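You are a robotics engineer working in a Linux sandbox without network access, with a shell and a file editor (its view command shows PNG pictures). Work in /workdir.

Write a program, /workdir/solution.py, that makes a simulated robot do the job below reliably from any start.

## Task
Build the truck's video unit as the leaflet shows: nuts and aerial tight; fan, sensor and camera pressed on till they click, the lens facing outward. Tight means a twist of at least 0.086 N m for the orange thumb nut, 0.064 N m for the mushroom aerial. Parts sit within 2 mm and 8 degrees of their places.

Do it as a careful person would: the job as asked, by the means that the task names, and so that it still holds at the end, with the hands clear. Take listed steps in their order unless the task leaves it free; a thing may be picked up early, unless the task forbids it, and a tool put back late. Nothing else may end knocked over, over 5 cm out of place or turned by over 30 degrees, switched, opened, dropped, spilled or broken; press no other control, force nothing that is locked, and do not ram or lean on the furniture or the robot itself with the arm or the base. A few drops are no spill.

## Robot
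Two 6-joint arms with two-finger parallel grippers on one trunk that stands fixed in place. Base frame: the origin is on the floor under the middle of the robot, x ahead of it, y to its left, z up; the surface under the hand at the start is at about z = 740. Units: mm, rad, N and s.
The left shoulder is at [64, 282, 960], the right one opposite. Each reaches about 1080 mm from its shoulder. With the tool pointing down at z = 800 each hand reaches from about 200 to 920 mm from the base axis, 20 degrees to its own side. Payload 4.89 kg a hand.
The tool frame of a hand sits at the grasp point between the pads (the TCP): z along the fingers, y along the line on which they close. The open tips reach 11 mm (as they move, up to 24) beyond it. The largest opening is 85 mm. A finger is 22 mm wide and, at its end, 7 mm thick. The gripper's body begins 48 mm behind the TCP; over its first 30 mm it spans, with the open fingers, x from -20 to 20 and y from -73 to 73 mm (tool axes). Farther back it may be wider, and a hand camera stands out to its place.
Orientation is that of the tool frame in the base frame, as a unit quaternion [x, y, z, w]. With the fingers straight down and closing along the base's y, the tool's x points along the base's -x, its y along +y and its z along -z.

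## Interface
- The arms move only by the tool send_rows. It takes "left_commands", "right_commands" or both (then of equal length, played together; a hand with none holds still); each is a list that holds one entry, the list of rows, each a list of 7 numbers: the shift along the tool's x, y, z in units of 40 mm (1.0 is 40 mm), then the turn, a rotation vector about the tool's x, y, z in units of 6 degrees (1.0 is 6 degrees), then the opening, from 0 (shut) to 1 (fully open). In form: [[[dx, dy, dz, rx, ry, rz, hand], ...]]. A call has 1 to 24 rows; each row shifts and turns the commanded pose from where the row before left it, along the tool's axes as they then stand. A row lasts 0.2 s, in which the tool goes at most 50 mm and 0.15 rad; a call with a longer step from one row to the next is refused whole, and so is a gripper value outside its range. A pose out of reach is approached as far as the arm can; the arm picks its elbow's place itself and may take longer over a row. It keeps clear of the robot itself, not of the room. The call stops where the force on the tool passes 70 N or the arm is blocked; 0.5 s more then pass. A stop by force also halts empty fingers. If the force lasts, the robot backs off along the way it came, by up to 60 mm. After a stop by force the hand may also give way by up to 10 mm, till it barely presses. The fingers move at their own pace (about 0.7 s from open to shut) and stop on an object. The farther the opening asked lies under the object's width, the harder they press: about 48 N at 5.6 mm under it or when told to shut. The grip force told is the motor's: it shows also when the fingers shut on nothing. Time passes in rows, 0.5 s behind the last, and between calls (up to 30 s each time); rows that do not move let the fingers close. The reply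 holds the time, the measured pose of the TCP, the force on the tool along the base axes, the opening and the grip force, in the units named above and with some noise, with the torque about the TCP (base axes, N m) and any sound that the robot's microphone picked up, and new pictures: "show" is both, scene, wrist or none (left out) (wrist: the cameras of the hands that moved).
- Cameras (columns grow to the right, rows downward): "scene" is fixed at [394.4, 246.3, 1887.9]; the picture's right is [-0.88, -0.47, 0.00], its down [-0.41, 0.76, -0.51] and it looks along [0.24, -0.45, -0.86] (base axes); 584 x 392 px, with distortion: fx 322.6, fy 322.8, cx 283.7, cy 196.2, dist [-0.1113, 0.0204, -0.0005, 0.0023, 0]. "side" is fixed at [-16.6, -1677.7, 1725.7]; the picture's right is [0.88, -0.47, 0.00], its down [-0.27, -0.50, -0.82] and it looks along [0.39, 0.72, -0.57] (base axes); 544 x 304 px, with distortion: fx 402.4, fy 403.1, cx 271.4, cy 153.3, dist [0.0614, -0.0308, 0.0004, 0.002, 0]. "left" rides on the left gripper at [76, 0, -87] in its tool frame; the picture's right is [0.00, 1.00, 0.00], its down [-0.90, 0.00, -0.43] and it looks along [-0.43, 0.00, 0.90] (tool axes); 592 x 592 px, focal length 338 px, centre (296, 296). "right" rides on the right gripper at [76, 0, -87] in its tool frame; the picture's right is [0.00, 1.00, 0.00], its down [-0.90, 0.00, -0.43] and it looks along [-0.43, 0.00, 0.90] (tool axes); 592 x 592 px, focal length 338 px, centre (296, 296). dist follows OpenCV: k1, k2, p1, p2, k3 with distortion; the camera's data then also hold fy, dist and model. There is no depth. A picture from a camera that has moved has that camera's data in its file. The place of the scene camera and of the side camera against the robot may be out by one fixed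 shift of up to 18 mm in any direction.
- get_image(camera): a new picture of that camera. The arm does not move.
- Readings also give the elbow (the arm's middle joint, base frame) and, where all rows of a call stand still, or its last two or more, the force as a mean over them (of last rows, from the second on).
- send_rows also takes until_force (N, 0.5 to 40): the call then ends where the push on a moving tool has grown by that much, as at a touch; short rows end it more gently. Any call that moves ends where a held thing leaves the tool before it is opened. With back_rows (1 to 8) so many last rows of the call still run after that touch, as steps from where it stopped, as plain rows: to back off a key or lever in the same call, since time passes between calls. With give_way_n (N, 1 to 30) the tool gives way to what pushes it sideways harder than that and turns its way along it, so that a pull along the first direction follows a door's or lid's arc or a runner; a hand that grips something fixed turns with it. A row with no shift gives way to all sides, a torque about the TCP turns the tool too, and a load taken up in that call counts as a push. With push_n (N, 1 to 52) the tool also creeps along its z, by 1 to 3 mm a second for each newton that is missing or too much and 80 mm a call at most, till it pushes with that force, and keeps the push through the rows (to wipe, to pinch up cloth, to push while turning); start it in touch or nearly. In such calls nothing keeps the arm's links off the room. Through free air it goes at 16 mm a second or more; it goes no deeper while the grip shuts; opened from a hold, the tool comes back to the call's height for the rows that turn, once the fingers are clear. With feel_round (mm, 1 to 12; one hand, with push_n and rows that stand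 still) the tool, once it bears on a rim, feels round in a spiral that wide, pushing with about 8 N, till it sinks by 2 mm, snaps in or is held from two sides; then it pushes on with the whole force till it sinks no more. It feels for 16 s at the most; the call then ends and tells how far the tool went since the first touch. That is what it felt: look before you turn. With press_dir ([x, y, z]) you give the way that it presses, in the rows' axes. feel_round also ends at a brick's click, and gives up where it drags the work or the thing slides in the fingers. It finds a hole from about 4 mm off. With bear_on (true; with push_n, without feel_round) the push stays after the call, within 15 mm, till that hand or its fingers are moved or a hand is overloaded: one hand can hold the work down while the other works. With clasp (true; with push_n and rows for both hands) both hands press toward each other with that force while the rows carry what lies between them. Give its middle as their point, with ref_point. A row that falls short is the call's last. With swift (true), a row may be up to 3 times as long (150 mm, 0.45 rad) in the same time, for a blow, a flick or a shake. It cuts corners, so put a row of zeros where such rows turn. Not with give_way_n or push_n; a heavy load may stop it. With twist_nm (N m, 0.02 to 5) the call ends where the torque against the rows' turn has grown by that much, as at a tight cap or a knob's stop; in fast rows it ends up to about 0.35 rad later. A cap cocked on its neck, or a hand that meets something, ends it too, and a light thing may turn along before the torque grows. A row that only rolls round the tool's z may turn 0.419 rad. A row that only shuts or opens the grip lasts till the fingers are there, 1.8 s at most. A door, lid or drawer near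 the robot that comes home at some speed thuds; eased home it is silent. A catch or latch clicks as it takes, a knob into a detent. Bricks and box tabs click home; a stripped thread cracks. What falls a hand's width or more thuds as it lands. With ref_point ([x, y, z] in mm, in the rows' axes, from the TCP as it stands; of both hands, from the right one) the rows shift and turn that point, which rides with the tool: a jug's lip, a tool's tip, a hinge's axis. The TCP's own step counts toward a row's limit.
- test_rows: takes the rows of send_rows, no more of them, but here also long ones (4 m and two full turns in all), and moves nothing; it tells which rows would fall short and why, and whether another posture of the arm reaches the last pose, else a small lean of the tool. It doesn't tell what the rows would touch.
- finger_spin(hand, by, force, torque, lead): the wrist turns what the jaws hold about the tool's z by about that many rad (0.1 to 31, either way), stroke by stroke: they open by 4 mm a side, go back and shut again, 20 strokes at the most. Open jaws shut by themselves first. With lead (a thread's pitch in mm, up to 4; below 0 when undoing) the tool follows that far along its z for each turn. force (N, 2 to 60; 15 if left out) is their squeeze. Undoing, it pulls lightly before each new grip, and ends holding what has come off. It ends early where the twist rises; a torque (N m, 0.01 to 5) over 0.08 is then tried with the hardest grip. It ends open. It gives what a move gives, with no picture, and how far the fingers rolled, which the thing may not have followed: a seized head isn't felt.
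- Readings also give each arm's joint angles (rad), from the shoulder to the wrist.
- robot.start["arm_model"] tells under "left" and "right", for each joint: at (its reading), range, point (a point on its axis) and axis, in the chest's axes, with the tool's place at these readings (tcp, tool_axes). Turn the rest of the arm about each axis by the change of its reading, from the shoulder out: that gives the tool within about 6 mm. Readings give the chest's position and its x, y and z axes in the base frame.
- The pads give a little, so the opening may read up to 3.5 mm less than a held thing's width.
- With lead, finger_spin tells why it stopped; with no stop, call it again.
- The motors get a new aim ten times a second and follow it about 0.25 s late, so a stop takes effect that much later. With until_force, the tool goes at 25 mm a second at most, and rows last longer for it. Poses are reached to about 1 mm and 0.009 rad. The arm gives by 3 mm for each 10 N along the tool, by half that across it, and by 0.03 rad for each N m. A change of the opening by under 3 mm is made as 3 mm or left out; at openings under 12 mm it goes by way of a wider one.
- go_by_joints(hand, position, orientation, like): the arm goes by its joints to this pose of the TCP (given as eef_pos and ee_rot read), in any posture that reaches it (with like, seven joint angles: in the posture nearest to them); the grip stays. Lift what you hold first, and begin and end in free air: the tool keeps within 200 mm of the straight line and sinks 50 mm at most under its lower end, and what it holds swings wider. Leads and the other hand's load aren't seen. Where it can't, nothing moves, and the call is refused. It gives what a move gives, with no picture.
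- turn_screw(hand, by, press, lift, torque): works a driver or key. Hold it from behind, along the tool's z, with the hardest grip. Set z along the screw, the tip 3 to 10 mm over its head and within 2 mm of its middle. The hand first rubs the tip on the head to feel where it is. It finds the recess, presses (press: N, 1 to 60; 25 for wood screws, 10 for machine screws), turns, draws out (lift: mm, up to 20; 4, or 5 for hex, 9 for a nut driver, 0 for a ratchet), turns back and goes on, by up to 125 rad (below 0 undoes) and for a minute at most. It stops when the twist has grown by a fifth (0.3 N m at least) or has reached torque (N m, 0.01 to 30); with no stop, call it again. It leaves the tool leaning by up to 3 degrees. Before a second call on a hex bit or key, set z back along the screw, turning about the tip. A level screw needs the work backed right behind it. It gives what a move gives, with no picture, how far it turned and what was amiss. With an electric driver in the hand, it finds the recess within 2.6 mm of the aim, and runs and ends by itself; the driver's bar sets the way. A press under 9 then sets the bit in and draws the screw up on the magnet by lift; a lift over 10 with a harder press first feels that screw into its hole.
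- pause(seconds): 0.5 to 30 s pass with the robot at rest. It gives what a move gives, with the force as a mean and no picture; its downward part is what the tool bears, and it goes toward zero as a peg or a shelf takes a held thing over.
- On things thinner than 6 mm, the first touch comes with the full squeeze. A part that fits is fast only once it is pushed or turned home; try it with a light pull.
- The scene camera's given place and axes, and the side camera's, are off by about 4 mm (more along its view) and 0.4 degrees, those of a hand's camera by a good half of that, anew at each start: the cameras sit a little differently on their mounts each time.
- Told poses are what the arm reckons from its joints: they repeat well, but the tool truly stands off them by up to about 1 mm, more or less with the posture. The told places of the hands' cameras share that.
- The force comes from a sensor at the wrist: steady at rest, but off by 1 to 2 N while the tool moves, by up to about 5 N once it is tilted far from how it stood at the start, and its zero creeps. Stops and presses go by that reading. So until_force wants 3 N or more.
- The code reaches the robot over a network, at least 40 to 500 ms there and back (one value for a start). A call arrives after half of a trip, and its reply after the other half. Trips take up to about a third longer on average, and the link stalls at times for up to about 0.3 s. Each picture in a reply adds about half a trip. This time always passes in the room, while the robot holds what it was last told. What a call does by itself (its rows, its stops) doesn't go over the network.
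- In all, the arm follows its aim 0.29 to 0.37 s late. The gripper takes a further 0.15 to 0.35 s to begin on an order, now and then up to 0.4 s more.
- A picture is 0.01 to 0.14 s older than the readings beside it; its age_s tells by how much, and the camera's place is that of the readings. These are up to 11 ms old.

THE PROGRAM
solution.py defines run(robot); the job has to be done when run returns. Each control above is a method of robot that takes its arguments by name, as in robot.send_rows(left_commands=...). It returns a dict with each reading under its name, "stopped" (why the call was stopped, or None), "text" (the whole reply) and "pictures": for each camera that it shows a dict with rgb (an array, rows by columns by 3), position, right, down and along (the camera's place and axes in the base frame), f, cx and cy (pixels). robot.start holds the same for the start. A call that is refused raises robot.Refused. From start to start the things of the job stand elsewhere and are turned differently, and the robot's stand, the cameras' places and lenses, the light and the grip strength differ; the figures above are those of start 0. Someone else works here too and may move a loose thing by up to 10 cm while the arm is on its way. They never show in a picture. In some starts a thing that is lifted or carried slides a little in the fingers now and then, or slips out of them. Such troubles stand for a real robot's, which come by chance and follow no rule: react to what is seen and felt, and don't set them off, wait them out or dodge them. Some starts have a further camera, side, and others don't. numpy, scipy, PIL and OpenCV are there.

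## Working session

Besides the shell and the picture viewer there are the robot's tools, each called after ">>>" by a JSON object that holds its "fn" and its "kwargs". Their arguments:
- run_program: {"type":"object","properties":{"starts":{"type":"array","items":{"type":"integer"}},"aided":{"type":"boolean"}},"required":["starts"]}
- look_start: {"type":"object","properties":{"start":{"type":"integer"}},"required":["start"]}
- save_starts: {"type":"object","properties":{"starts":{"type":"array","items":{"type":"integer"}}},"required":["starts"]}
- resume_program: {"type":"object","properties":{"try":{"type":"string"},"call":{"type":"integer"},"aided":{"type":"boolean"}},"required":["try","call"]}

Start 0 reads:
t: 0.0
left_eef_pos: [560.7, 302.3, 989.8]
left_ee_rot: [0.0, 1.0, 0.0, 0.0]
left_contact_force: [0.0, 0.0, 0.0]
left_ft_torque: [0.0, 0.0, 0.0]
left_opening: 85.1
left_finger_force: 0.0
left_joint angles: [-0.033, 0.082, 0.0, 1.887, 1.969, 1.571, -0.033]
left_elbow: [94.9, 414.0, 1384.2]
right_eef_pos: [550.2, -107.1, 1060.2]
right_ee_rot: [0.0, 1.0, 0.0, 0.0]
right_contact_force: [0.0, 0.0, 0.0]
right_ft_torque: [0.0, 0.0, 0.0]
right_opening: 85.1
right_finger_force: 0.1
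right_joint angles: [0.335, 0.192, 0.0, 1.573, 1.765, 1.571, 0.337]
right_elbow: [133.8, -386.9, 1377.0]
chest position: [0.2, -0.1, 960.1]
chest axes: [[1.0, -0.0002, 0.0], [0.0002, 1.0, 0.0], [0.0, 0.0, 1.0]]
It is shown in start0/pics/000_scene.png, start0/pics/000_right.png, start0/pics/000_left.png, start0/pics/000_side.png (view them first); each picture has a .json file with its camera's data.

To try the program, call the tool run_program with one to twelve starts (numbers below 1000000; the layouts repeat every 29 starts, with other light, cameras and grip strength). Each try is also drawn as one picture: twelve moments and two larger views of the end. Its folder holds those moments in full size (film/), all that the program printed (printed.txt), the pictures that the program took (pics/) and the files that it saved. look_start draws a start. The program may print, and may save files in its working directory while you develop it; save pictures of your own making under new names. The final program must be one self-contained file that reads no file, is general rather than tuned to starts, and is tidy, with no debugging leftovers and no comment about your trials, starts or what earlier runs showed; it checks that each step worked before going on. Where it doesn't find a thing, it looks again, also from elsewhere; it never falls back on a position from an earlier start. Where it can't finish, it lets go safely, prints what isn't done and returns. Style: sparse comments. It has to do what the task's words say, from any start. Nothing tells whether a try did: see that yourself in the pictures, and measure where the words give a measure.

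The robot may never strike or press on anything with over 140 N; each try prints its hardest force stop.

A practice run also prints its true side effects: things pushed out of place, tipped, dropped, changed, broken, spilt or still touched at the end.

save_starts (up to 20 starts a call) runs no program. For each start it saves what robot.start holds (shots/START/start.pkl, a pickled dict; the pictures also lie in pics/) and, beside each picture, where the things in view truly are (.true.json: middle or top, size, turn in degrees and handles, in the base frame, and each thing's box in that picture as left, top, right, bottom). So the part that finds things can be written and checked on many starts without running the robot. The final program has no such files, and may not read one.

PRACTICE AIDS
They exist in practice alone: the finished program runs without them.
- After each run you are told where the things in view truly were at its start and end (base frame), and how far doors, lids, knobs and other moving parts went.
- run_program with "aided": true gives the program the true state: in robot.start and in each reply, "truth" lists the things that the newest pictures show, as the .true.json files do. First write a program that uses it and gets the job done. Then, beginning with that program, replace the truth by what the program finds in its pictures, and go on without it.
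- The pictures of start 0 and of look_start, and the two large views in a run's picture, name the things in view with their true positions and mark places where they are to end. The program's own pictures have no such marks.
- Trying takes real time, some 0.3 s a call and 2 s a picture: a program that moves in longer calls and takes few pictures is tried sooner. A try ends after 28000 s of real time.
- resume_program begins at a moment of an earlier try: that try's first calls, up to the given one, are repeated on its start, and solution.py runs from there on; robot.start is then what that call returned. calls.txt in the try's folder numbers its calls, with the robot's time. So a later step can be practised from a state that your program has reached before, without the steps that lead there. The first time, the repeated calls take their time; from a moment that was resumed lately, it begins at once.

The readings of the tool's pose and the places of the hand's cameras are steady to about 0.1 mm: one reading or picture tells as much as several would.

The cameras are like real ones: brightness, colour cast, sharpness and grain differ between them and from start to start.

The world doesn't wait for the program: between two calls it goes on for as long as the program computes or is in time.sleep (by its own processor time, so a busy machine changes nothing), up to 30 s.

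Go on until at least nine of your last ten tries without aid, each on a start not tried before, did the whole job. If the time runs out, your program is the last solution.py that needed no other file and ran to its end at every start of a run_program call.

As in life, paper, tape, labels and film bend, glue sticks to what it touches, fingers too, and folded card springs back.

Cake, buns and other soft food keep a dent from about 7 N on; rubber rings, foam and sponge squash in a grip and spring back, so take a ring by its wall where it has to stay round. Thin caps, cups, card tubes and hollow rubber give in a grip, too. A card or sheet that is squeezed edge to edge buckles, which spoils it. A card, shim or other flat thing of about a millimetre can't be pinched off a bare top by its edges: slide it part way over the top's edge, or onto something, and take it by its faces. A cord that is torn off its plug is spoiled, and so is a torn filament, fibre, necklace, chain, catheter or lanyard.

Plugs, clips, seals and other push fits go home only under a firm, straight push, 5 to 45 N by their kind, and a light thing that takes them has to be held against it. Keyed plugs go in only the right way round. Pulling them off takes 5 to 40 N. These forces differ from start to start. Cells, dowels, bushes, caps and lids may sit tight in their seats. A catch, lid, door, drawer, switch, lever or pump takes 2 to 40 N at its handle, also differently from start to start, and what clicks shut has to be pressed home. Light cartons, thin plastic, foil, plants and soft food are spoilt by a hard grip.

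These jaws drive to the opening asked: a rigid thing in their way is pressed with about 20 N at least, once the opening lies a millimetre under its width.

```bash
cd /workdir; ls -laR . | head -60; cat start0/pics/*.json; nproc; free -g; python3 -c "import cv2, scipy, numpy; print(cv2.__version__, scipy.__version__, numpy.__version__)"
```

```text
.:
total 16
drwxr-xr-x  4 agent agent 4096 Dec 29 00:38 .
drwxr-xr-x 22 root  root  4096 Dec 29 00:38 ..
drwxr-xr-x  2 agent agent 4096 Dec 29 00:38 pics
drwxr-xr-x  3 agent agent 4096 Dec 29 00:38 start0

./pics:
total 8
drwxr-xr-x 2 agent agent 4096 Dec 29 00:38 .
drwxr-xr-x 4 agent agent 4096 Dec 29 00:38 ..

./start0:
total 12
drwxr-xr-x 3 agent agent 4096 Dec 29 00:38 .
drwxr-xr-x 4 agent agent 4096 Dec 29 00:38 ..
drwxr-xr-x 2 agent agent 4096 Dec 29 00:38 pics

./start0/pics:
total 1452
drwxr-xr-x 2 agent agent   4096 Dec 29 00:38 .
drwxr-xr-x 3 agent agent   4096 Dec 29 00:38 ..
-rw-r--r-- 1 agent agent    193 Jan  1  1970 000_left.json
-rw-r--r-- 1 agent agent 460054 Jan  1  1970 000_left.png
-rw-r--r-- 1 agent agent    192 Jan  1  1970 000_right.json
-rw-r--r-- 1 agent agent 407715 Jan  1  1970 000_right.png
-rw-r--r-- 1 agent agent    275 Jan  1  1970 000_scene.json
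-rw-r--r-- 1 agent agent 319234 Jan  1  1970 000_scene.png
-rw-r--r-- 1 agent agent    274 Jan  1  1970 000_side.json
-rw-r--r-- 1 agent agent 268477 Jan  1  1970 000_side.png
{"position": [485.2, 303.5, 1077.4], "right": [-0.0005, 1.0, 0.0006], "down": [0.9031, 0.0002, 0.4294], "along": [0.4294, 0.0009, -0.9031], "f": 338.5, "cx": 296.0, "cy": 296.0, "age_s": 0.034}{"position": [474.4, -107.9, 1147.3], "right": [-0.0, 1.0, 0.0014], "down": [0.9031, -0.0005, 0.4296], "along": [0.4296, 0.0013, -0.9031], "f": 338.5, "cx": 296.0, "cy": 296.0, "age_s": 0.017}{"position": [394.4, 246.3, 1887.9], "right": [-0.8802, -0.4745, 0.0], "down": [-0.408, 0.7568, -0.5107], "along": [0.2424, -0.4496, -0.8597], "f": 322.6, "cx": 283.7, "cy": 196.2, "fy": 322.8, "dist": [-0.1113, 0.0204, -0.0005, 0.0023, 0], "model": "radial", "age_s": 0.098}{"position": [-16.6, -1677.7, 1725.7], "right": [0.8801, -0.4749, 0.0], "down": [-0.2704, -0.5012, -0.822], "along": [0.3903, 0.7234, -0.5695], "f": 402.4, "cx": 271.4, "cy": 153.3, "fy": 403.1, "dist": [0.0614, -0.0308, 0.0004, 0.002, 0], "model": "radial", "age_s": 0.065}2
               total        used        free      shared  buff/cache   available
Mem:               3           0           3           0           0           3
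Swap:              0           0           0
4.12.0 1.16.1 2.3.5
```

View /workdir/start0/pics/000_scene.png

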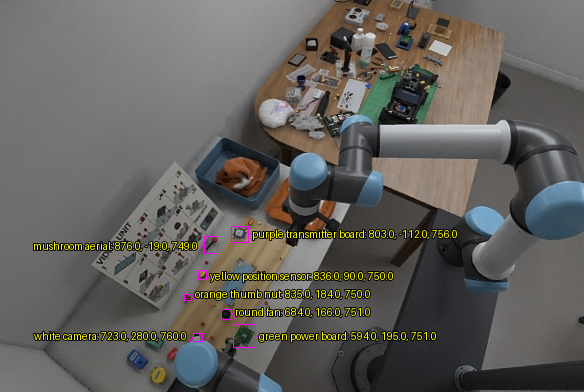

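View /workdir/start0/pics/000_right.png

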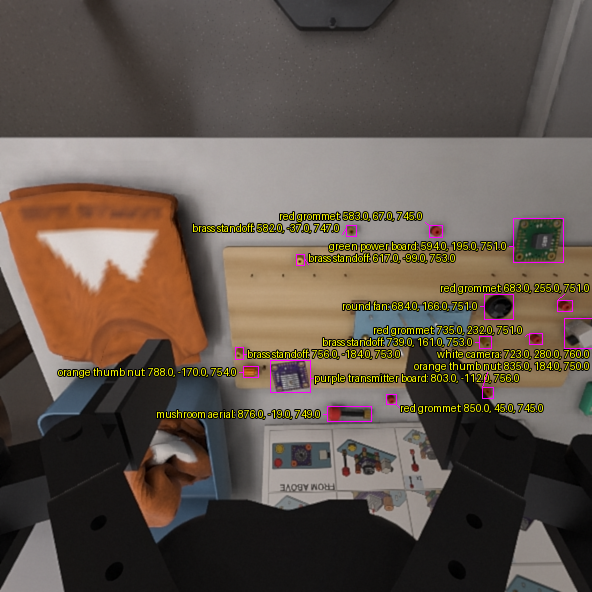

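View /workdir/start0/pics/000_left.png

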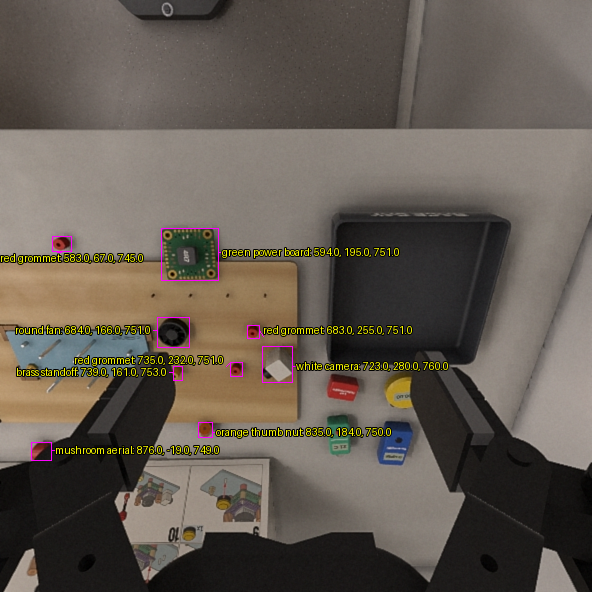

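View /workdir/start0/pics/000_side.png

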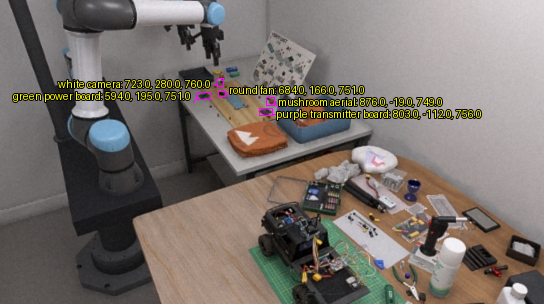

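>>> {"fn": "save_starts", "kwargs": {"starts": [0,1,2,3,4,5,6,7,8,9,10,11,12,13,14,15,16,17,18,19]}}

```text
shots/0: start.pkl, pics/000_scene.true.json, pics/000_right.true.json, pics/000_left.true.json, pics/000_side.true.json
shots/1: start.pkl, pics/000_scene.true.json, pics/000_right.true.json, pics/000_left.true.json, pics/000_side.true.json
shots/2: start.pkl, pics/000_scene.true.json, pics/000_right.true.json, pics/000_left.true.json, pics/000_side.true.json
shots/3: start.pkl, pics/000_scene.true.json, pics/000_right.true.json, pics/000_left.true.json, pics/000_side.true.json
shots/4: start.pkl, pics/000_scene.true.json, pics/000_right.true.json, pics/000_left.true.json, pics/000_side.true.json
shots/5: start.pkl, pics/000_scene.true.json, pics/000_right.true.json, pics/000_left.true.json, pics/000_side.true.json
shots/6: start.pkl, pics/000_scene.true.json, pics/000_right.true.json, pics/000_left.true.json, pics/000_side.true.json
shots/7: start.pkl, pics/000_scene.true.json, pics/000_right.true.json, pics/000_left.true.json, pics/000_side.true.json
shots/8: start.pkl, pics/000_scene.true.json, pics/000_right.true.json, pics/000_left.true.json, pics/000_side.true.json
shots/9: start.pkl, pics/000_scene.true.json, pics/000_right.true.json, pics/000_left.true.json, pics/000_side.true.json
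shots/10: start.pkl, pics/000_scene.true.json, pics/000_right.true.json, pics/000_left.true.json, pics/000_side.true.json
shots/11: start.pkl, pics/000_scene.true.json, pics/000_right.true.json, pics/000_left.true.json, pics/000_side.true.json
shots/12: start.pkl, pics/000_scene.true.json, pics/000_right.true.json, pics/000_left.true.json, pics/000_side.true.json
shots/13: start.pkl, pics/000_scene.true.json, pics/000_right.true.json, pics/000_left.true.json, pics/000_side.true.json
shots/14: start.pkl, pics/000_scene.true.json, pics/000_right.true.json, pics/000_left.true.json, pics/000_side.true.json
shots/15: start.pkl, pics/000_scene.true.json, pics/000_right.true.json, pics/000_left.true.json, pics/000_side.true.json
shots/16: start.pkl, pics/000_scene.true.json, pics/000_right.true.json, pics/000_left.true.json, pics/000_side.true.json
shots/17: start.pkl, pics/000_scene.true.json, pics/000_right.true.json, pics/000_left.true.json, pics/000_side.true.json
shots/18: start.pkl, pics/000_scene.true.json, pics/000_right.true.json, pics/000_left.true.json, pics/000_side.true.json
shots/19: start.pkl, pics/000_scene.true.json, pics/000_right.true.json, pics/000_left.true.json, pics/000_side.true.json
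```

```bash
cd /workdir; ls -R shots | head -40; cat shots/0/pics/*right*.true.json
```

```text
shots:
0
1
10
11
12
13
14
15
16
17
18
19
2
3
4
5
6
7
8
9

shots/0:
pics
start.pkl

shots/0/pics:
000_left.json
000_left.png
000_left.true.json
000_right.json
000_right.png
000_right.true.json
000_scene.json
000_scene.png
000_scene.true.json
000_side.json
000_side.png
000_side.true.json

{"time_s": 0.0, "things": [{"name": "red grommet", "centre": [583.0, 67.0, 745.0], "size": [12.0, 11.0, 10.0], "yaw": -33.0, "tilt": 0, "foot_top_z": [740.0, 750.0], "box": [429, 225, 442, 237]}, {"name": "brass standoff", "centre": [617.0, -99.0, 753.0], "size": [10.0, 10.0, 14.0], "yaw": 111.0, "tilt": 0, "foot_top_z": [746.0, 760.0], "box": [296, 254, 304, 265]}, {"name": "red grommet", "centre": [850.0, 45.0, 745.0], "size": [12.0, 11.0, 10.0], "yaw": -93.0, "tilt": 0, "foot_top_z": [740.0, 750.0], "box": [386, 394, 396, 404]}, {"name": "brass standoff", "centre": [739.0, 161.0, 753.0], "size": [10.0, 10.0, 14.0], "yaw": -113.0, "tilt": 0, "foot_top_z": [746.0, 760.0], "box": [479, 336, 491, 348]}, {"name": "red grommet", "centre": [735.0, 232.0, 751.0], "size": [12.0, 11.0, 10.0], "yaw": -102.0, "tilt": 0, "foot_top_z": [746.0, 756.0], "box": [529, 333, 542, 344]}, {"name": "brass standoff", "centre": [582.0, -37.0, 747.0], "size": [10.0, 10.0, 14.0], "yaw": 39.0, "tilt": 0, "foot_top_z": [740.0, 754.0], "box": [346, 225, 356, 236]}, {"name": "red grommet", "centre": [683.0, 255.0, 751.0], "size": [12.0, 11.0, 10.0], "yaw": -117.0, "tilt": 0, "foot_top_z": [746.0, 756.0], "box": [557, 300, 572, 311]}, {"name": "brass standoff", "centre": [756.0, -184.0, 753.0], "size": [10.0, 10.0, 14.0], "yaw": -20.0, "tilt": 0, "foot_top_z": [746.0, 760.0], "box": [235, 347, 243, 359]}, {"name": "green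 power board", "centre": [594.0, 195.0, 751.0], "size": [52.0, 52.0, 13.0], "yaw": 1.0, "tilt": 10, "foot_top_z": [740.0, 762.0], "box": [513, 218, 563, 262]}, {"name": "purple transmitter board", "centre": [803.0, -112.0, 756.0], "size": [52.0, 52.0, 20.0], "yaw": -171.0, "tilt": 0, "foot_top_z": [746.0, 766.0], "box": [270, 360, 310, 392]}, {"name": "orange thumb nut", "centre": [835.0, 184.0, 750.0], "size": [16.0, 16.0, 20.0], "yaw": 26.0, "tilt": 59, "foot_top_z": [736.0, 764.0], "box": [482, 387, 493, 398]}, {"name": "orange thumb nut", "centre": [788.0, -170.0, 754.0], "size": [16.0, 16.0, 20.0], "yaw": -3.0, "tilt": 90, "foot_top_z": [744.0, 764.0], "box": [243, 366, 258, 377]}, {"name": "round fan", "centre": [684.0, 166.0, 751.0], "size": [32.0, 32.0, 11.0], "yaw": 177.0, "tilt": 0, "foot_top_z": [746.0, 757.0], "box": [484, 294, 513, 319]}, {"name": "white camera", "centre": [723.0, 280.0, 760.0], "size": [30.0, 24.0, 28.0], "yaw": 127.0, "tilt": 0, "foot_top_z": [746.0, 774.0], "box": [564, 318, 592, 348]}, {"name": "yellow position sensor", "centre": [836.0, 90.0, 750.0], "size": [24.0, 24.0, 14.0], "yaw": 49.0, "tilt": 19, "foot_top_z": [738.0, 763.0]}, {"name": "mushroom aerial", "centre": [876.0, -19.0, 749.0], "size": [22.0, 22.0, 67.0], "yaw": -171.0, "tilt": 86, "foot_top_z": [733.0, 765.0], "box": [327, 406, 371, 421]}]}
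```

>>> {"fn": "save_starts", "kwargs": {"starts": [20,21,22,23,24,25,26,27,28]}}

```text
shots/20: start.pkl, pics/000_scene.true.json, pics/000_right.true.json, pics/000_left.true.json, pics/000_side.true.json
shots/21: start.pkl, pics/000_scene.true.json, pics/000_right.true.json, pics/000_left.true.json, pics/000_side.true.json
shots/22: start.pkl, pics/000_scene.true.json, pics/000_right.true.json, pics/000_left.true.json, pics/000_side.true.json
shots/23: start.pkl, pics/000_scene.true.json, pics/000_right.true.json, pics/000_left.true.json, pics/000_side.true.json
shots/24: start.pkl, pics/000_scene.true.json, pics/000_right.true.json, pics/000_left.true.json, pics/000_side.true.json
shots/25: start.pkl, pics/000_scene.true.json, pics/000_right.true.json, pics/000_left.true.json, pics/000_side.true.json
shots/26: start.pkl, pics/000_scene.true.json, pics/000_right.true.json, pics/000_left.true.json, pics/000_side.true.json
shots/27: start.pkl, pics/000_scene.true.json, pics/000_right.true.json, pics/000_left.true.json, pics/000_side.true.json
shots/28: start.pkl, pics/000_scene.true.json, pics/000_right.true.json, pics/000_left.true.json, pics/000_side.true.json
```

```bash
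cd /workdir; cat > /tmp/a.py <<'E'
import pickle, json, numpy as np
s=pickle.load(open('shots/0/start.pkl','rb'))
for k,v in s.items():
    if k=='pictures':
        for c,p in v.items(): print(c,{kk:(vv.shape if hasattr(vv,'shape') else vv) for kk,vv in p.items()})
    else: print(k,repr(v))
for c in ['scene','left','side']:
    print(c)
    for t in json.load(open(f'shots/0/pics/000_{c}.true.json'))['things']: print(t)
E
python3 /tmp/a.py
```

```text
stopped None
text 't: 0.0\nleft_eef_pos: [560.7, 302.3, 989.8]\nleft_ee_rot: [0.0, 1.0, 0.0, 0.0]\nleft_contact_force: [0.0, 0.0, 0.0]\nleft_ft_torque: [0.0, 0.0, 0.0]\nleft_opening: 85.1\nleft_finger_force: 0.0\nleft_joint angles: [-0.033, 0.082, 0.0, 1.887, 1.969, 1.571, -0.033]\nleft_elbow: [94.9, 414.0, 1384.2]\nright_eef_pos: [550.2, -107.1, 1060.2]\nright_ee_rot: [0.0, 1.0, 0.0, 0.0]\nright_contact_force: [0.0, 0.0, 0.0]\nright_ft_torque: [0.0, 0.0, 0.0]\nright_opening: 85.1\nright_finger_force: 0.1\nright_joint angles: [0.335, 0.192, 0.0, 1.573, 1.765, 1.571, 0.337]\nright_elbow: [133.8, -386.9, 1377.0]\nchest position: [0.2, -0.1, 960.1]\nchest axes: [[1.0, -0.0002, 0.0], [0.0002, 1.0, 0.0], [0.0, 0.0, 1.0]]'
t 0.0
left_eef_pos [560.7, 302.3, 989.8]
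left_ee_rot [0.0, 1.0, 0.0, 0.0]
left_contact_force [0.0, 0.0, 0.0]
left_ft_torque [0.0, 0.0, 0.0]
left_opening 85.1
left_finger_force 0.0
left_joint angles [-0.033, 0.082, 0.0, 1.887, 1.969, 1.571, -0.033]
left_elbow [94.9, 414.0, 1384.2]
right_eef_pos [550.2, -107.1, 1060.2]
right_ee_rot [0.0, 1.0, 0.0, 0.0]
right_contact_force [0.0, 0.0, 0.0]
right_ft_torque [0.0, 0.0, 0.0]
right_opening 85.1
right_finger_force 0.1
right_joint angles [0.335, 0.192, 0.0, 1.573, 1.765, 1.571, 0.337]
right_elbow [133.8, -386.9, 1377.0]
chest position [0.2, -0.1, 960.1]
chest axes [[1.0, -0.0002, 0.0], [0.0002, 1.0, 0.0], [0.0, 0.0, 1.0]]
scene {'position': (3,), 'right': (3,), 'down': (3,), 'along': (3,), 'f': 322.6, 'cx': 283.7, 'cy': 196.2, 'fy': 322.8, 'dist': (5,), 'model': 'radial', 'age_s': 0.098, 'rgb': (392, 584, 3)}
right {'position': (3,), 'right': (3,), 'down': (3,), 'along': (3,), 'f': 338.5, 'cx': 296.0, 'cy': 296.0, 'age_s': 0.017, 'rgb': (592, 592, 3)}
left {'position': (3,), 'right': (3,), 'down': (3,), 'along': (3,), 'f': 338.5, 'cx': 296.0, 'cy': 296.0, 'age_s': 0.034, 'rgb': (592, 592, 3)}
side {'position': (3,), 'right': (3,), 'down': (3,), 'along': (3,), 'f': 402.4, 'cx': 271.4, 'cy': 153.3, 'fy': 403.1, 'dist': (5,), 'model': 'radial', 'age_s': 0.065, 'rgb': (304, 544, 3)}
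arm_model {'left': {'at': [-0.03281, 0.08238, 0.0, 1.88618, 1.96908, 1.57097, -0.03264], 'range': [[-2.96706, 2.96706], [-1.65806, 1.95477], [0.0, 0.0], [0.03491, 2.86234], [-1.15192, 4.76475], [-2.96706, 2.96706], [-3.05433, 3.05433]], 'point': [[60.0, 420.0, 0.0], [64.5, 282.1, 0.0], [64.5, 282.1, 0.0], [95.2, 414.1, 423.6], [456.4, 426.0, 271.7], [460.5, 299.1, 271.7], [560.5, 302.4, 171.8]], 'axis': [[0.0, 0.0, -1.0], [-0.0328, 0.9995, 0.0], [0.0, 0.0, 0.0], [-0.0328, 0.9995, 0.0], [0.0328, -0.9995, 0.0], [0.9995, 0.0328, 0.0006], [-0.0006, -0.0002, 1.0]], 'slides': [False, False, False, False, False, False, False], 'tcp': [560.6, 302.4, 29.7], 'tool_axes': [[-1.0, -0.0001, -0.0006], [-0.0001, 1.0, 0.0002], [0.0006, 0.0002, -1.0]]}, 'right': {'at': [0.33545, 0.19181, 0.0, 1.57219, 1.7647, 1.57027, 0.33598], 'range': [[-2.96706, 2.96706], [-1.65806, 1.95477], [0.0, 0.0], [0.03491, 2.86234], [-1.15192, 4.76475], [-2.96706, 2.96706], [-3.05433, 3.05433]], 'point': [[60.0, -420.0, 0.0], [14.6, -289.7, 0.0], [14.6, -289.7, 0.0], [134.2, -386.7, 417.2], [497.5, -260.1, 341.9], [455.7, -140.2, 341.9], [550.1, -107.2, 242.0]], 'axis': [[0.0, 0.0, 1.0], [-0.3291, 0.9443, 0.0], [0.0, 0.0, 0.0], [-0.3291, 0.9443, 0.0], [0.3291, -0.9443, 0.0], [-0.9443, -0.3291, -0.0008], [0.0005, 0.0008, -1.0]], 'slides': [False, False, False, False, False, False, False], 'tcp': [550.2, -107.1, 100.0], 'tool_axes': [[-1.0, 0.0007, -0.0005], [0.0007, 1.0, 0.0008], [0.0005, 0.0008, -1.0]]}}
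scene
{'name': 'red grommet', 'centre': [583.0, 67.0, 745.0], 'size': [12.0, 11.0, 10.0], 'yaw': -33.0, 'tilt': 0, 'foot_top_z': [740.0, 750.0]}
{'name': 'brass standoff', 'centre': [617.0, -99.0, 753.0], 'size': [10.0, 10.0, 14.0], 'yaw': 111.0, 'tilt': 0, 'foot_top_z': [746.0, 760.0]}
{'name': 'red grommet', 'centre': [850.0, 45.0, 745.0], 'size': [12.0, 11.0, 10.0], 'yaw': -93.0, 'tilt': 0, 'foot_top_z': [740.0, 750.0]}
{'name': 'brass standoff', 'centre': [739.0, 161.0, 753.0], 'size': [10.0, 10.0, 14.0], 'yaw': -113.0, 'tilt': 0, 'foot_top_z': [746.0, 760.0]}
{'name': 'red grommet', 'centre': [735.0, 232.0, 751.0], 'size': [12.0, 11.0, 10.0], 'yaw': -102.0, 'tilt': 0, 'foot_top_z': [746.0, 756.0]}
{'name': 'brass standoff', 'centre': [582.0, -37.0, 747.0], 'size': [10.0, 10.0, 14.0], 'yaw': 39.0, 'tilt': 0, 'foot_top_z': [740.0, 754.0]}
{'name': 'red grommet', 'centre': [683.0, 255.0, 751.0], 'size': [12.0, 11.0, 10.0], 'yaw': -117.0, 'tilt': 0, 'foot_top_z': [746.0, 756.0]}
{'name': 'brass standoff', 'centre': [756.0, -184.0, 753.0], 'size': [10.0, 10.0, 14.0], 'yaw': -20.0, 'tilt': 0, 'foot_top_z': [746.0, 760.0]}
{'name': 'green power board', 'centre': [594.0, 195.0, 751.0], 'size': [52.0, 52.0, 13.0], 'yaw': 1.0, 'tilt': 10, 'foot_top_z': [740.0, 762.0], 'box': [233, 324, 255, 347]}
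{'name': 'purple transmitter board', 'centre': [803.0, -112.0, 756.0], 'size': [52.0, 52.0, 20.0], 'yaw': -171.0, 'tilt': 0, 'foot_top_z': [746.0, 766.0], 'box': [231, 226, 248, 242]}
{'name': 'orange thumb nut', 'centre': [835.0, 184.0, 750.0], 'size': [16.0, 16.0, 20.0], 'yaw': 26.0, 'tilt': 59, 'foot_top_z': [736.0, 764.0], 'box': [184, 294, 191, 300]}
{'name': 'orange thumb nut', 'centre': [788.0, -170.0, 754.0], 'size': [16.0, 16.0, 20.0], 'yaw': -3.0, 'tilt': 90, 'foot_top_z': [744.0, 764.0]}
{'name': 'round fan', 'centre': [684.0, 166.0, 751.0], 'size': [32.0, 32.0, 11.0], 'yaw': 177.0, 'tilt': 0, 'foot_top_z': [746.0, 757.0], 'box': [221, 309, 231, 319]}
{'name': 'white camera', 'centre': [723.0, 280.0, 760.0], 'size': [30.0, 24.0, 28.0], 'yaw': 127.0, 'tilt': 0, 'foot_top_z': [746.0, 774.0], 'box': [193, 333, 202, 341]}
{'name': 'yellow position sensor', 'centre': [836.0, 90.0, 750.0], 'size': [24.0, 24.0, 14.0], 'yaw': 49.0, 'tilt': 19, 'foot_top_z': [738.0, 763.0], 'box': [198, 270, 206, 279]}
{'name': 'mushroom aerial', 'centre': [876.0, -19.0, 749.0], 'size': [22.0, 22.0, 67.0], 'yaw': -171.0, 'tilt': 86, 'foot_top_z': [733.0, 765.0], 'box': [204, 236, 217, 253]}
left
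{'name': 'red grommet', 'centre': [583.0, 67.0, 745.0], 'size': [12.0, 11.0, 10.0], 'yaw': -33.0, 'tilt': 0, 'foot_top_z': [740.0, 750.0], 'box': [52, 236, 71, 251]}
{'name': 'brass standoff', 'centre': [617.0, -99.0, 753.0], 'size': [10.0, 10.0, 14.0], 'yaw': 111.0, 'tilt': 0, 'foot_top_z': [746.0, 760.0]}
{'name': 'red grommet', 'centre': [850.0, 45.0, 745.0], 'size': [12.0, 11.0, 10.0], 'yaw': -93.0, 'tilt': 0, 'foot_top_z': [740.0, 750.0]}
{'name': 'brass standoff', 'centre': [739.0, 161.0, 753.0], 'size': [10.0, 10.0, 14.0], 'yaw': -113.0, 'tilt': 0, 'foot_top_z': [746.0, 760.0], 'box': [173, 366, 182, 380]}
{'name': 'red grommet', 'centre': [735.0, 232.0, 751.0], 'size': [12.0, 11.0, 10.0], 'yaw': -102.0, 'tilt': 0, 'foot_top_z': [746.0, 756.0], 'box': [230, 362, 242, 376]}
{'name': 'brass standoff', 'centre': [582.0, -37.0, 747.0], 'size': [10.0, 10.0, 14.0], 'yaw': 39.0, 'tilt': 0, 'foot_top_z': [740.0, 754.0]}
{'name': 'red grommet', 'centre': [683.0, 255.0, 751.0], 'size': [12.0, 11.0, 10.0], 'yaw': -117.0, 'tilt': 0, 'foot_top_z': [746.0, 756.0], 'box': [247, 325, 259, 338]}
{'name': 'brass standoff', 'centre': [756.0, -184.0, 753.0], 'size': [10.0, 10.0, 14.0], 'yaw': -20.0, 'tilt': 0, 'foot_top_z': [746.0, 760.0]}
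{'name': 'green power board', 'centre': [594.0, 195.0, 751.0], 'size': [52.0, 52.0, 13.0], 'yaw': 1.0, 'tilt': 10, 'foot_top_z': [740.0, 762.0], 'box': [161, 228, 218, 280]}
{'name': 'purple transmitter board', 'centre': [803.0, -112.0, 756.0], 'size': [52.0, 52.0, 20.0], 'yaw': -171.0, 'tilt': 0, 'foot_top_z': [746.0, 766.0]}
{'name': 'orange thumb nut', 'centre': [835.0, 184.0, 750.0], 'size': [16.0, 16.0, 20.0], 'yaw': 26.0, 'tilt': 59, 'foot_top_z': [736.0, 764.0], 'box': [198, 422, 212, 437]}
{'name': 'orange thumb nut', 'centre': [788.0, -170.0, 754.0], 'size': [16.0, 16.0, 20.0], 'yaw': -3.0, 'tilt': 90, 'foot_top_z': [744.0, 764.0]}
{'name': 'round fan', 'centre': [684.0, 166.0, 751.0], 'size': [32.0, 32.0, 11.0], 'yaw': 177.0, 'tilt': 0, 'foot_top_z': [746.0, 757.0], 'box': [157, 317, 189, 347]}
{'name': 'white camera', 'centre': [723.0, 280.0, 760.0], 'size': [30.0, 24.0, 28.0], 'yaw': 127.0, 'tilt': 0, 'foot_top_z': [746.0, 774.0], 'box': [262, 346, 292, 382]}
{'name': 'yellow position sensor', 'centre': [836.0, 90.0, 750.0], 'size': [24.0, 24.0, 14.0], 'yaw': 49.0, 'tilt': 19, 'foot_top_z': [738.0, 763.0]}
{'name': 'mushroom aerial', 'centre': [876.0, -19.0, 749.0], 'size': [22.0, 22.0, 67.0], 'yaw': -171.0, 'tilt': 86, 'foot_top_z': [733.0, 765.0], 'box': [31, 442, 51, 460]}
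side
{'name': 'red grommet', 'centre': [583.0, 67.0, 745.0], 'size': [12.0, 11.0, 10.0], 'yaw': -33.0, 'tilt': 0, 'foot_top_z': [740.0, 750.0]}
{'name': 'brass standoff', 'centre': [617.0, -99.0, 753.0], 'size': [10.0, 10.0, 14.0], 'yaw': 111.0, 'tilt': 0, 'foot_top_z': [746.0, 760.0]}
{'name': 'red grommet', 'centre': [850.0, 45.0, 745.0], 'size': [12.0, 11.0, 10.0], 'yaw': -93.0, 'tilt': 0, 'foot_top_z': [740.0, 750.0]}
{'name': 'brass standoff', 'centre': [739.0, 161.0, 753.0], 'size': [10.0, 10.0, 14.0], 'yaw': -113.0, 'tilt': 0, 'foot_top_z': [746.0, 760.0]}
{'name': 'red grommet', 'centre': [735.0, 232.0, 751.0], 'size': [12.0, 11.0, 10.0], 'yaw': -102.0, 'tilt': 0, 'foot_top_z': [746.0, 756.0]}
{'name': 'brass standoff', 'centre': [582.0, -37.0, 747.0], 'size': [10.0, 10.0, 14.0], 'yaw': 39.0, 'tilt': 0, 'foot_top_z': [740.0, 754.0]}
{'name': 'red grommet', 'centre': [683.0, 255.0, 751.0], 'size': [12.0, 11.0, 10.0], 'yaw': -117.0, 'tilt': 0, 'foot_top_z': [746.0, 756.0]}
{'name': 'brass standoff', 'centre': [756.0, -184.0, 753.0], 'size': [10.0, 10.0, 14.0], 'yaw': -20.0, 'tilt': 0, 'foot_top_z': [746.0, 760.0]}
{'name': 'green power board', 'centre': [594.0, 195.0, 751.0], 'size': [52.0, 52.0, 13.0], 'yaw': 1.0, 'tilt': 10, 'foot_top_z': [740.0, 762.0], 'box': [197, 92, 210, 99]}
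{'name': 'purple transmitter board', 'centre': [803.0, -112.0, 756.0], 'size': [52.0, 52.0, 20.0], 'yaw': -171.0, 'tilt': 0, 'foot_top_z': [746.0, 766.0], 'box': [259, 108, 272, 115]}
{'name': 'orange thumb nut', 'centre': [835.0, 184.0, 750.0], 'size': [16.0, 16.0, 20.0], 'yaw': 26.0, 'tilt': 59, 'foot_top_z': [736.0, 764.0]}
{'name': 'orange thumb nut', 'centre': [788.0, -170.0, 754.0], 'size': [16.0, 16.0, 20.0], 'yaw': -3.0, 'tilt': 90, 'foot_top_z': [744.0, 764.0]}
{'name': 'round fan', 'centre': [684.0, 166.0, 751.0], 'size': [32.0, 32.0, 11.0], 'yaw': 177.0, 'tilt': 0, 'foot_top_z': [746.0, 757.0], 'box': [218, 91, 225, 96]}
{'name': 'white camera', 'centre': [723.0, 280.0, 760.0], 'size': [30.0, 24.0, 28.0], 'yaw': 127.0, 'tilt': 0, 'foot_top_z': [746.0, 774.0], 'box': [217, 78, 223, 86]}
{'name': 'yellow position sensor', 'centre': [836.0, 90.0, 750.0], 'size': [24.0, 24.0, 14.0], 'yaw': 49.0, 'tilt': 19, 'foot_top_z': [738.0, 763.0]}
{'name': 'mushroom aerial', 'centre': [876.0, -19.0, 749.0], 'size': [22.0, 22.0, 67.0], 'yaw': -171.0, 'tilt': 86, 'foot_top_z': [733.0, 765.0], 'box': [266, 97, 274, 105]}
```

```bash
cd /workdir; mkdir -p v; cat > /tmp/a.py <<'E'
import pickle, json, numpy as np, cv2
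for s in range(29):
    st=pickle.load(open(f'shots/{s}/start.pkl','rb'))
    T=json.load(open(f'shots/{s}/pics/000_scene.true.json'))['things']
    print('==',s,st['left_eef_pos'],st['right_eef_pos'],st['chest position'],list(st['pictures']), [round(st['pictures'][c]['f']) for c in ('left','right')], st['pictures']['left']['rgb'].shape)
    print('   '+'; '.join(f"{t['name'].split()[-1][:5]} {int(t['centre'][0])},{int(t['centre'][1])},{int(t['centre'][2])} t{t['tilt']}" for t in T))
ims=[]
for s in range(12):
    a=cv2.imread(f'shots/{s}/pics/000_right.png'); b=cv2.imread(f'shots/{s}/pics/000_left.png')
    ims.append(cv2.resize(np.hstack([a,b]),(800,400),interpolation=cv2.INTER_AREA))
cv2.imwrite('v/a.png',np.vstack([np.hstack(ims[i:i+2]) for i in range(0,6,2)]))
cv2.imwrite('v/b.png',np.vstack([np.hstack(ims[i:i+2]) for i in range(6,12,2)]))
E
python3 /tmp/a.py
```

```text
== 0 [560.7, 302.3, 989.8] [550.2, -107.1, 1060.2] [0.2, -0.1, 960.1] ['scene', 'right', 'left', 'side'] [338, 338] (592, 592, 3)
   gromm 583,67,745 t0; stand 617,-99,753 t0; gromm 850,45,745 t0; stand 739,161,753 t0; gromm 735,232,751 t0; stand 582,-37,747 t0; gromm 683,255,751 t0; stand 756,-184,753 t0; board 594,195,751 t10; board 803,-112,756 t0; nut 835,184,750 t59; nut 788,-170,754 t90; fan 684,166,751 t0; camer 723,280,760 t0; senso 836,90,750 t19; aeria 876,-19,749 t86
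== 1 [589.6, 288.8, 1006.3] [585.9, -179.4, 1071.2] [0.0, 0.1, 959.7] ['scene', 'right', 'left', 'side'] [338, 338] (592, 592, 3)
   gromm 541,207,745 t0; stand 537,-189,747 t0; gromm 586,214,751 t0; stand 618,181,753 t0; gromm 693,256,751 t0; stand 622,-106,753 t0; gromm 739,111,751 t0; stand 604,112,753 t0; board 534,112,750 t6; board 765,-116,756 t0; nut 616,-48,754 t90; nut 584,3,754 t90; fan 770,290,751 t0; camer 757,223,760 t0; senso 531,-54,747 t0; aeria 723,-34,756 t86
== 2 [541.4, 278.7, 1008.9] [537.6, -155.8, 1076.2] [-0.0, -0.1, 960.0] ['scene', 'right', 'left', 'side'] [338, 338] (592, 592, 3)
   gromm 727,301,751 t0; stand 709,222,753 t0; gromm 767,214,751 t0; stand 743,-117,753 t0; gromm 636,295,751 t0; stand 556,81,753 t0; gromm 608,86,751 t0; stand 597,4,753 t0; board 757,-31,752 t0; board 665,-80,756 t0; nut 532,-180,748 t90; nut 579,42,754 t90; fan 773,278,751 t0; camer 654,179,760 t0; senso 797,123,747 t0; aeria 746,152,756 t86
== 3 [641.1, 301.9, 1015.7] [634.7, -227.7, 1011.8] [0.1, 0.2, 960.0] ['scene', 'right', 'left', 'side'] [338, 338] (592, 592, 3)
   gromm 820,39,751 t0; stand 846,83,747 t0; gromm 822,227,751 t0; stand 786,10,753 t0; gromm 625,317,745 t0; stand 842,-112,747 t0; gromm 584,227,745 t0; stand 766,57,753 t0; board 691,290,752 t0; board 606,61,756 t0; nut 850,188,748 t90; nut 611,-76,754 t90; fan 721,213,751 t0; camer 595,169,758 t23; senso 818,-50,753 t0; aeria 675,-60,755 t86
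== 4 [521.6, 324.5, 1023.0] [591.4, -142.0, 1024.0] [0.2, 0.1, 960.0] ['scene', 'right', 'left', 'side'] [338, 338] (592, 592, 3)
   gromm 766,288,751 t0; stand 799,-198,747 t0; gromm 613,-1,751 t0; stand 636,170,753 t0; gromm 595,101,751 t0; stand 796,127,747 t0; gromm 556,70,751 t0; stand 746,-185,753 t0; board 696,198,752 t0; board 531,-77,754 t6; nut 687,-185,754 t90; nut 558,190,754 t90; fan 721,279,751 t0; camer 557,111,760 t0; senso 715,-76,753 t0; aeria 785,-1,753 t79
== 5 [629.2, 287.2, 1025.1] [625.6, -198.9, 1062.9] [0.0, -0.0, 960.1] ['scene', 'right', 'left', 'side'] [338, 338] (592, 592, 3)
   gromm 693,123,751 t0; stand 719,-157,753 t0; gromm 851,287,751 t0; stand 836,162,753 t0; gromm 748,-127,751 t0; gromm 664,253,751 t0; stand 693,15,753 t0; board 765,190,752 t0; board 634,-119,754 t7; nut 836,-168,754 t90; nut 794,-119,754 t90; fan 874,233,751 t0; camer 656,-4,760 t0; senso 859,-9,753 t0; aeria 860,-51,755 t85; caddy 682,417,757 t0
== 6 [611.2, 396.5, 983.6] [652.2, -202.4, 1004.0] [-0.0, -0.1, 960.1] ['scene', 'right', 'left', 'side'] [338, 338] (592, 592, 3)
   gromm 681,315,746 t90; stand 652,-169,753 t0; gromm 734,227,746 t90; stand 482,-78,747 t0; gromm 555,-129,751 t0; stand 691,-62,753 t0; gromm 680,-17,751 t0; stand 652,-78,753 t0; board 616,272,752 t0; board 529,51,756 t0; nut 737,293,750 t66; nut 748,35,748 t90; fan 737,175,749 t14; camer 494,195,758 t20; senso 499,-174,752 t30; aeria 691,114,756 t86
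== 7 [509.6, 234.0, 1065.1] [623.5, -292.8, 982.5] [-0.0, 0.1, 959.9] ['scene', 'right', 'left', 'side'] [338, 338] (592, 592, 3)
   gromm 514,105,751 t0; stand 500,-189,753 t0; gromm 632,251,751 t0; stand 481,-122,753 t0; gromm 637,-32,751 t0; stand 468,-150,753 t0; gromm 513,13,751 t0; stand 434,109,747 t0; board 541,216,752 t0; board 654,145,756 t0; nut 674,-211,748 t90; nut 645,-105,754 t90; fan 458,-34,751 t0; camer 460,154,760 t0; senso 454,52,753 t0; aeria 409,-106,749 t86
== 8 [576.9, 269.9, 1012.2] [606.9, -200.2, 995.1] [0.1, -0.1, 960.0] ['scene', 'right', 'left', 'side'] [338, 338] (592, 592, 3)
   gromm 577,-42,751 t0; stand 615,-164,753 t0; gromm 730,294,751 t0; stand 761,-187,753 t0; gromm 534,173,745 t0; stand 725,-97,753 t0; gromm 754,183,751 t0; stand 767,85,753 t0; board 761,-35,752 t0; board 635,-77,756 t0; nut 797,-146,748 t90; nut 681,207,754 t90; fan 775,288,751 t0; camer 603,162,760 t0; senso 577,69,753 t0; aeria 688,-142,755 t86
== 9 [647.5, 377.8, 995.3] [723.6, -288.4, 991.5] [0.0, -0.0, 960.0] ['scene', 'right', 'left', 'side'] [338, 338] (592, 592, 3)
   gromm 587,174,745 t0; stand 809,127,753 t0; gromm 717,154,751 t0; stand 764,-191,753 t0; gromm 752,182,751 t0; gromm 844,108,745 t0; stand 581,-163,747 t0; board 599,65,752 t9; board 695,-136,756 t0; nut 676,171,754 t90; nut 689,224,754 t90; fan 582,239,745 t0; camer 758,282,760 t0; senso 581,-109,747 t0; aeria 811,-12,753 t79; t-shi 651,-328,771 t0
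== 10 [496.9, 326.4, 1006.0] [603.1, -172.9, 999.1] [-0.1, 0.1, 959.9] ['scene', 'right', 'left', 'side'] [338, 338] (592, 592, 3)
   stand 619,-159,753 t0; gromm 484,62,745 t0; stand 536,-145,753 t0; gromm 510,-12,751 t0; stand 694,-192,753 t0; gromm 670,134,751 t0; stand 493,-54,745 t90; board 487,220,751 t7; board 681,-110,756 t0; nut 548,77,754 t90; nut 695,222,754 t90; fan 580,236,751 t0; camer 572,287,760 t0; senso 722,-20,753 t0; aeria 680,40,755 t86; caddy 532,417,757 t0
== 11 [516.2, 300.5, 1070.7] [614.2, -139.8, 998.2] [0.0, -0.0, 959.8] ['scene', 'right', 'left', 'side'] [338, 338] (592, 592, 3)
   gromm 639,121,745 t0; stand 824,113,753 t0; gromm 835,7,751 t0; stand 711,85,753 t0; gromm 642,200,746 t90; stand 631,-107,747 t0; gromm 843,258,751 t0; stand 711,-11,753 t0; board 782,219,752 t0; board 826,-81,756 t0; nut 634,-12,748 t90; nut 655,159,754 t90; fan 839,74,751 t0; camer 767,300,760 t0; senso 899,-104,747 t0; aeria 683,37,755 t86
== 12 [677.0, 348.1, 1072.6] [574.5, -198.8, 1004.9] [-0.1, 0.0, 960.0] ['scene', 'right', 'left', 'side'] [338, 338] (592, 592, 3)
   gromm 712,107,751 t0; stand 890,26,745 t90; gromm 640,-26,746 t90; stand 865,-4,753 t0; gromm 705,-29,751 t0; stand 633,-112,747 t0; gromm 670,185,751 t0; stand 723,-190,753 t0; board 728,202,752 t0; board 638,49,754 t7; nut 866,323,748 t90; nut 868,240,754 t90; fan 840,180,751 t0; camer 635,176,754 t0; senso 868,-163,753 t0; aeria 846,-48,756 t86
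== 13 [687.0, 254.5, 1028.7] [540.8, -251.3, 1026.8] [0.0, 0.1, 960.2] ['scene', 'right', 'left', 'side'] [338, 338] (592, 592, 3)
   gromm 759,119,751 t0; stand 788,-66,747 t0; gromm 584,-65,751 t0; stand 774,84,753 t0; gromm 767,251,751 t0; stand 561,108,753 t0; gromm 765,297,751 t0; stand 787,-194,747 t0; board 662,201,752 t0; board 644,-158,756 t0; nut 676,-44,754 t90; nut 655,258,754 t90; fan 555,-7,751 t0; camer 750,47,760 t0; senso 548,-104,751 t24; aeria 764,-136,752 t92
== 14 [574.6, 315.3, 1016.9] [532.9, -174.3, 1060.1] [-0.1, -0.1, 960.0] ['scene', 'right', 'left', 'side'] [338, 338] (592, 592, 3)
   gromm 818,229,751 t0; stand 638,-4,747 t0; gromm 701,-9,751 t0; stand 643,-92,747 t0; gromm 660,134,751 t0; stand 811,-171,753 t0; gromm 854,-27,751 t0; stand 898,-50,747 t0; board 753,285,752 t0; board 879,-99,756 t13; nut 889,-187,748 t90; nut 655,65,754 t90; fan 841,58,751 t0; camer 702,104,760 t0; senso 786,-102,753 t0; aeria 893,36,753 t80
== 15 [548.7, 359.0, 1003.6] [536.4, -162.1, 1008.3] [0.1, -0.2, 960.1] ['scene', 'right', 'left', 'side'] [338, 338] (592, 592, 3)
   gromm 770,288,751 t0; stand 598,156,753 t0; gromm 773,121,751 t0; stand 583,114,753 t0; gromm 620,-107,751 t0; stand 597,48,753 t0; gromm 728,-75,751 t0; stand 604,-10,753 t0; board 656,245,752 t0; board 531,-31,753 t7; nut 562,48,754 t90; nut 734,284,754 t90; fan 543,178,749 t14; camer 787,249,758 t23; senso 788,-112,750 t16; aeria 749,5,755 t86
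== 16 [546.6, 319.3, 1028.3] [670.3, -284.9, 1054.2] [-0.2, 0.1, 960.0] ['scene', 'right', 'left', 'side'] [338, 338] (592, 592, 3)
   gromm 816,240,751 t0; stand 706,-81,753 t0; gromm 638,306,745 t0; stand 635,239,747 t0; gromm 822,-103,751 t0; stand 859,-172,753 t0; gromm 631,-132,745 t0; stand 642,28,745 t90; board 876,171,752 t0; board 718,-143,756 t0; nut 660,125,754 t90; nut 855,251,754 t90; fan 880,-36,751 t20; camer 749,316,761 t47; senso 805,-168,753 t0; aeria 695,20,755 t86
== 17 [677.9, 345.2, 1018.3] [531.5, -178.7, 1053.3] [0.1, 0.0, 960.0] ['scene', 'right', 'left', 'side'] [338, 338] (592, 592, 3)
   stand 577,-136,753 t0; gromm 437,60,745 t0; stand 610,-68,753 t0; gromm 623,-14,751 t0; stand 646,-67,753 t0; stand 664,10,753 t0; board 544,193,752 t0; board 565,-80,756 t0; nut 580,-185,754 t90; nut 509,90,754 t90; fan 670,175,751 t0; camer 543,251,760 t0; senso 629,-119,753 t0; aeria 501,32,756 t86; therm 699,360,749 t0; trans 615,360,748 t0
== 18 [509.1, 323.3, 1011.1] [591.2, -201.6, 1088.9] [0.0, 0.0, 960.1] ['scene', 'right', 'left', 'side'] [338, 338] (592, 592, 3)
   gromm 627,289,751 t0; stand 617,-42,753 t0; gromm 551,152,751 t0; stand 639,-191,753 t0; gromm 621,216,751 t0; stand 444,-44,747 t0; gromm 695,127,745 t0; stand 440,-180,747 t0; board 555,248,752 t0; board 473,18,756 t0; nut 670,-44,754 t90; nut 667,-11,754 t90; fan 447,87,750 t18; camer 688,180,758 t13; senso 620,-100,753 t0; aeria 455,-106,752 t92
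== 19 [679.1, 332.0, 1044.9] [648.7, -236.8, 1021.4] [0.1, 0.1, 960.0] ['scene', 'right', 'left', 'side'] [338, 338] (592, 592, 3)
   gromm 729,208,751 t0; stand 733,296,753 t0; gromm 622,71,751 t0; stand 849,-82,747 t0; gromm 776,142,751 t0; stand 822,132,753 t0; gromm 627,111,751 t0; stand 774,72,753 t0; board 580,212,750 t6; board 604,-8,756 t0; nut 849,-19,748 t90; nut 856,179,748 t90; fan 737,-72,751 t0; camer 771,193,760 t0; senso 599,-99,752 t28; aeria 824,-168,753 t79
== 20 [683.9, 352.2, 995.9] [710.1, -330.0, 988.5] [-0.1, -0.1, 960.0] ['scene', 'right', 'left', 'side'] [338, 338] (592, 592, 3)
   gromm 793,69,751 t0; stand 747,190,753 t0; gromm 760,158,751 t0; stand 639,175,753 t0; gromm 713,-86,751 t0; stand 786,-191,753 t0; gromm 776,-72,751 t0; stand 835,-176,745 t90; board 811,271,752 t0; board 618,-139,756 t0; nut 697,164,754 t90; nut 591,201,748 t90; fan 830,-70,751 t21; camer 675,312,758 t24; senso 753,-150,753 t0; aeria 648,75,755 t86
== 21 [465.1, 313.1, 1088.0] [554.8, -235.0, 1026.3] [0.1, 0.0, 959.9] ['scene', 'right', 'left', 'side'] [338, 338] (592, 592, 3)
   gromm 817,234,751 t0; stand 676,176,753 t0; gromm 701,319,745 t0; stand 815,-89,753 t0; stand 717,-192,753 t0; gromm 777,215,751 t0; stand 884,-205,745 t90; board 756,272,752 t0; board 692,12,756 t0; nut 849,-167,754 t90; nut 663,77,754 t90; fan 639,242,749 t12; camer 897,212,754 t0; senso 741,-56,753 t0; aeria 720,-148,755 t86; t-shi 701,-328,771 t0
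== 22 [570.5, 415.6, 994.7] [552.0, -96.7, 1034.7] [-0.0, -0.1, 960.1] ['scene', 'right', 'left', 'side'] [338, 338] (592, 592, 3)
   gromm 613,301,751 t0; stand 483,174,747 t0; gromm 689,128,751 t0; stand 586,-46,753 t0; gromm 486,229,745 t0; stand 658,-61,753 t0; gromm 555,271,751 t0; stand 627,-42,753 t0; board 710,282,752 t0; board 493,73,754 t9; nut 694,-67,754 t90; nut 692,-15,754 t90; fan 738,71,749 t14; camer 637,228,760 t0; senso 508,-155,753 t0; aeria 576,-112,755 t86
== 23 [633.9, 404.2, 1052.8] [545.7, -128.5, 1031.5] [-0.1, -0.0, 959.9] ['scene', 'right', 'left', 'side'] [338, 338] (592, 592, 3)
   gromm 533,83,745 t0; stand 674,-193,753 t0; gromm 734,293,751 t0; stand 740,197,753 t0; gromm 787,248,746 t90; stand 793,57,747 t0; gromm 721,98,751 t0; stand 531,156,747 t0; board 665,190,752 t0; board 561,-88,756 t0; nut 755,-179,754 t90; nut 579,39,754 t90; fan 620,259,751 t0; camer 564,288,760 t0; senso 797,-120,747 t0; aeria 749,-44,756 t86
== 24 [451.3, 333.0, 1057.8] [543.6, -134.6, 1053.4] [-0.1, -0.1, 960.0] ['scene', 'right', 'left', 'side'] [338, 338] (592, 592, 3)
   gromm 699,106,751 t0; stand 823,-7,753 t0; gromm 893,195,745 t0; stand 847,-144,753 t0; gromm 696,158,751 t0; stand 633,-71,747 t0; gromm 740,258,751 t0; board 748,195,752 t0; board 661,20,756 t0; nut 657,221,754 t90; nut 846,137,754 t90; fan 849,256,751 t0; camer 668,289,760 t0; senso 876,45,753 t0; aeria 810,190,756 t86; t-shi 701,-328,771 t0
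== 25 [592.5, 281.4, 1085.4] [591.3, -213.5, 1013.5] [0.0, -0.1, 960.1] ['scene', 'right', 'left', 'side'] [338, 338] (592, 592, 3)
   gromm 633,258,745 t0; stand 683,-115,753 t0; gromm 839,-36,751 t0; stand 721,-176,753 t0; gromm 755,287,751 t0; stand 645,4,747 t0; gromm 900,118,745 t0; board 857,283,752 t0; board 633,-66,753 t8; nut 684,328,748 t90; nut 709,165,754 t90; fan 856,-95,751 t0; camer 822,170,760 t0; senso 887,-155,750 t18; aeria 846,20,755 t85; t-shi 701,-328,771 t0
== 26 [537.2, 320.2, 1075.0] [517.5, -214.8, 1037.9] [0.1, -0.1, 959.9] ['scene', 'right', 'left', 'side'] [338, 338] (592, 592, 3)
   gromm 653,295,751 t0; stand 573,319,745 t90; gromm 797,266,745 t0; stand 591,121,753 t0; gromm 542,17,746 t90; stand 798,-177,747 t0; gromm 798,97,745 t0; stand 618,-186,753 t0; board 650,228,752 t0; board 750,-83,756 t0; nut 592,209,754 t90; nut 641,-92,754 t90; fan 593,67,751 t0; camer 729,241,760 t0; senso 789,-11,747 t0; aeria 648,-137,755 t86
== 27 [598.4, 298.0, 1049.9] [542.9, -141.1, 1008.0] [0.2, -0.1, 959.8] ['scene', 'right', 'left', 'side'] [338, 338] (592, 592, 3)
   gromm 748,316,745 t0; stand 660,-133,753 t0; gromm 554,66,751 t0; stand 599,120,753 t0; gromm 603,-141,751 t0; stand 701,-192,753 t0; gromm 626,-97,751 t0; stand 534,-108,747 t0; board 531,293,750 t7; board 657,196,756 t0; nut 740,131,754 t90; nut 558,131,754 t90; fan 649,281,751 t0; camer 801,281,754 t0; senso 769,-65,753 t0; aeria 783,-144,753 t79
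== 28 [499.4, 343.0, 1021.4] [640.3, -143.6, 1007.2] [-0.1, -0.1, 960.0] ['scene', 'right', 'left', 'side'] [338, 338] (592, 592, 3)
   gromm 579,97,751 t0; stand 688,160,753 t0; gromm 619,285,751 t0; stand 560,230,753 t0; gromm 696,211,751 t0; stand 799,9,747 t0; gromm 611,65,751 t0; stand 651,161,753 t0; board 534,4,750 t7; board 681,-65,756 t0; nut 786,128,750 t100; nut 733,-42,754 t90; fan 781,289,750 t19; camer 662,301,760 t0; senso 660,-134,753 t0; aeria 555,-95,752 t92
```

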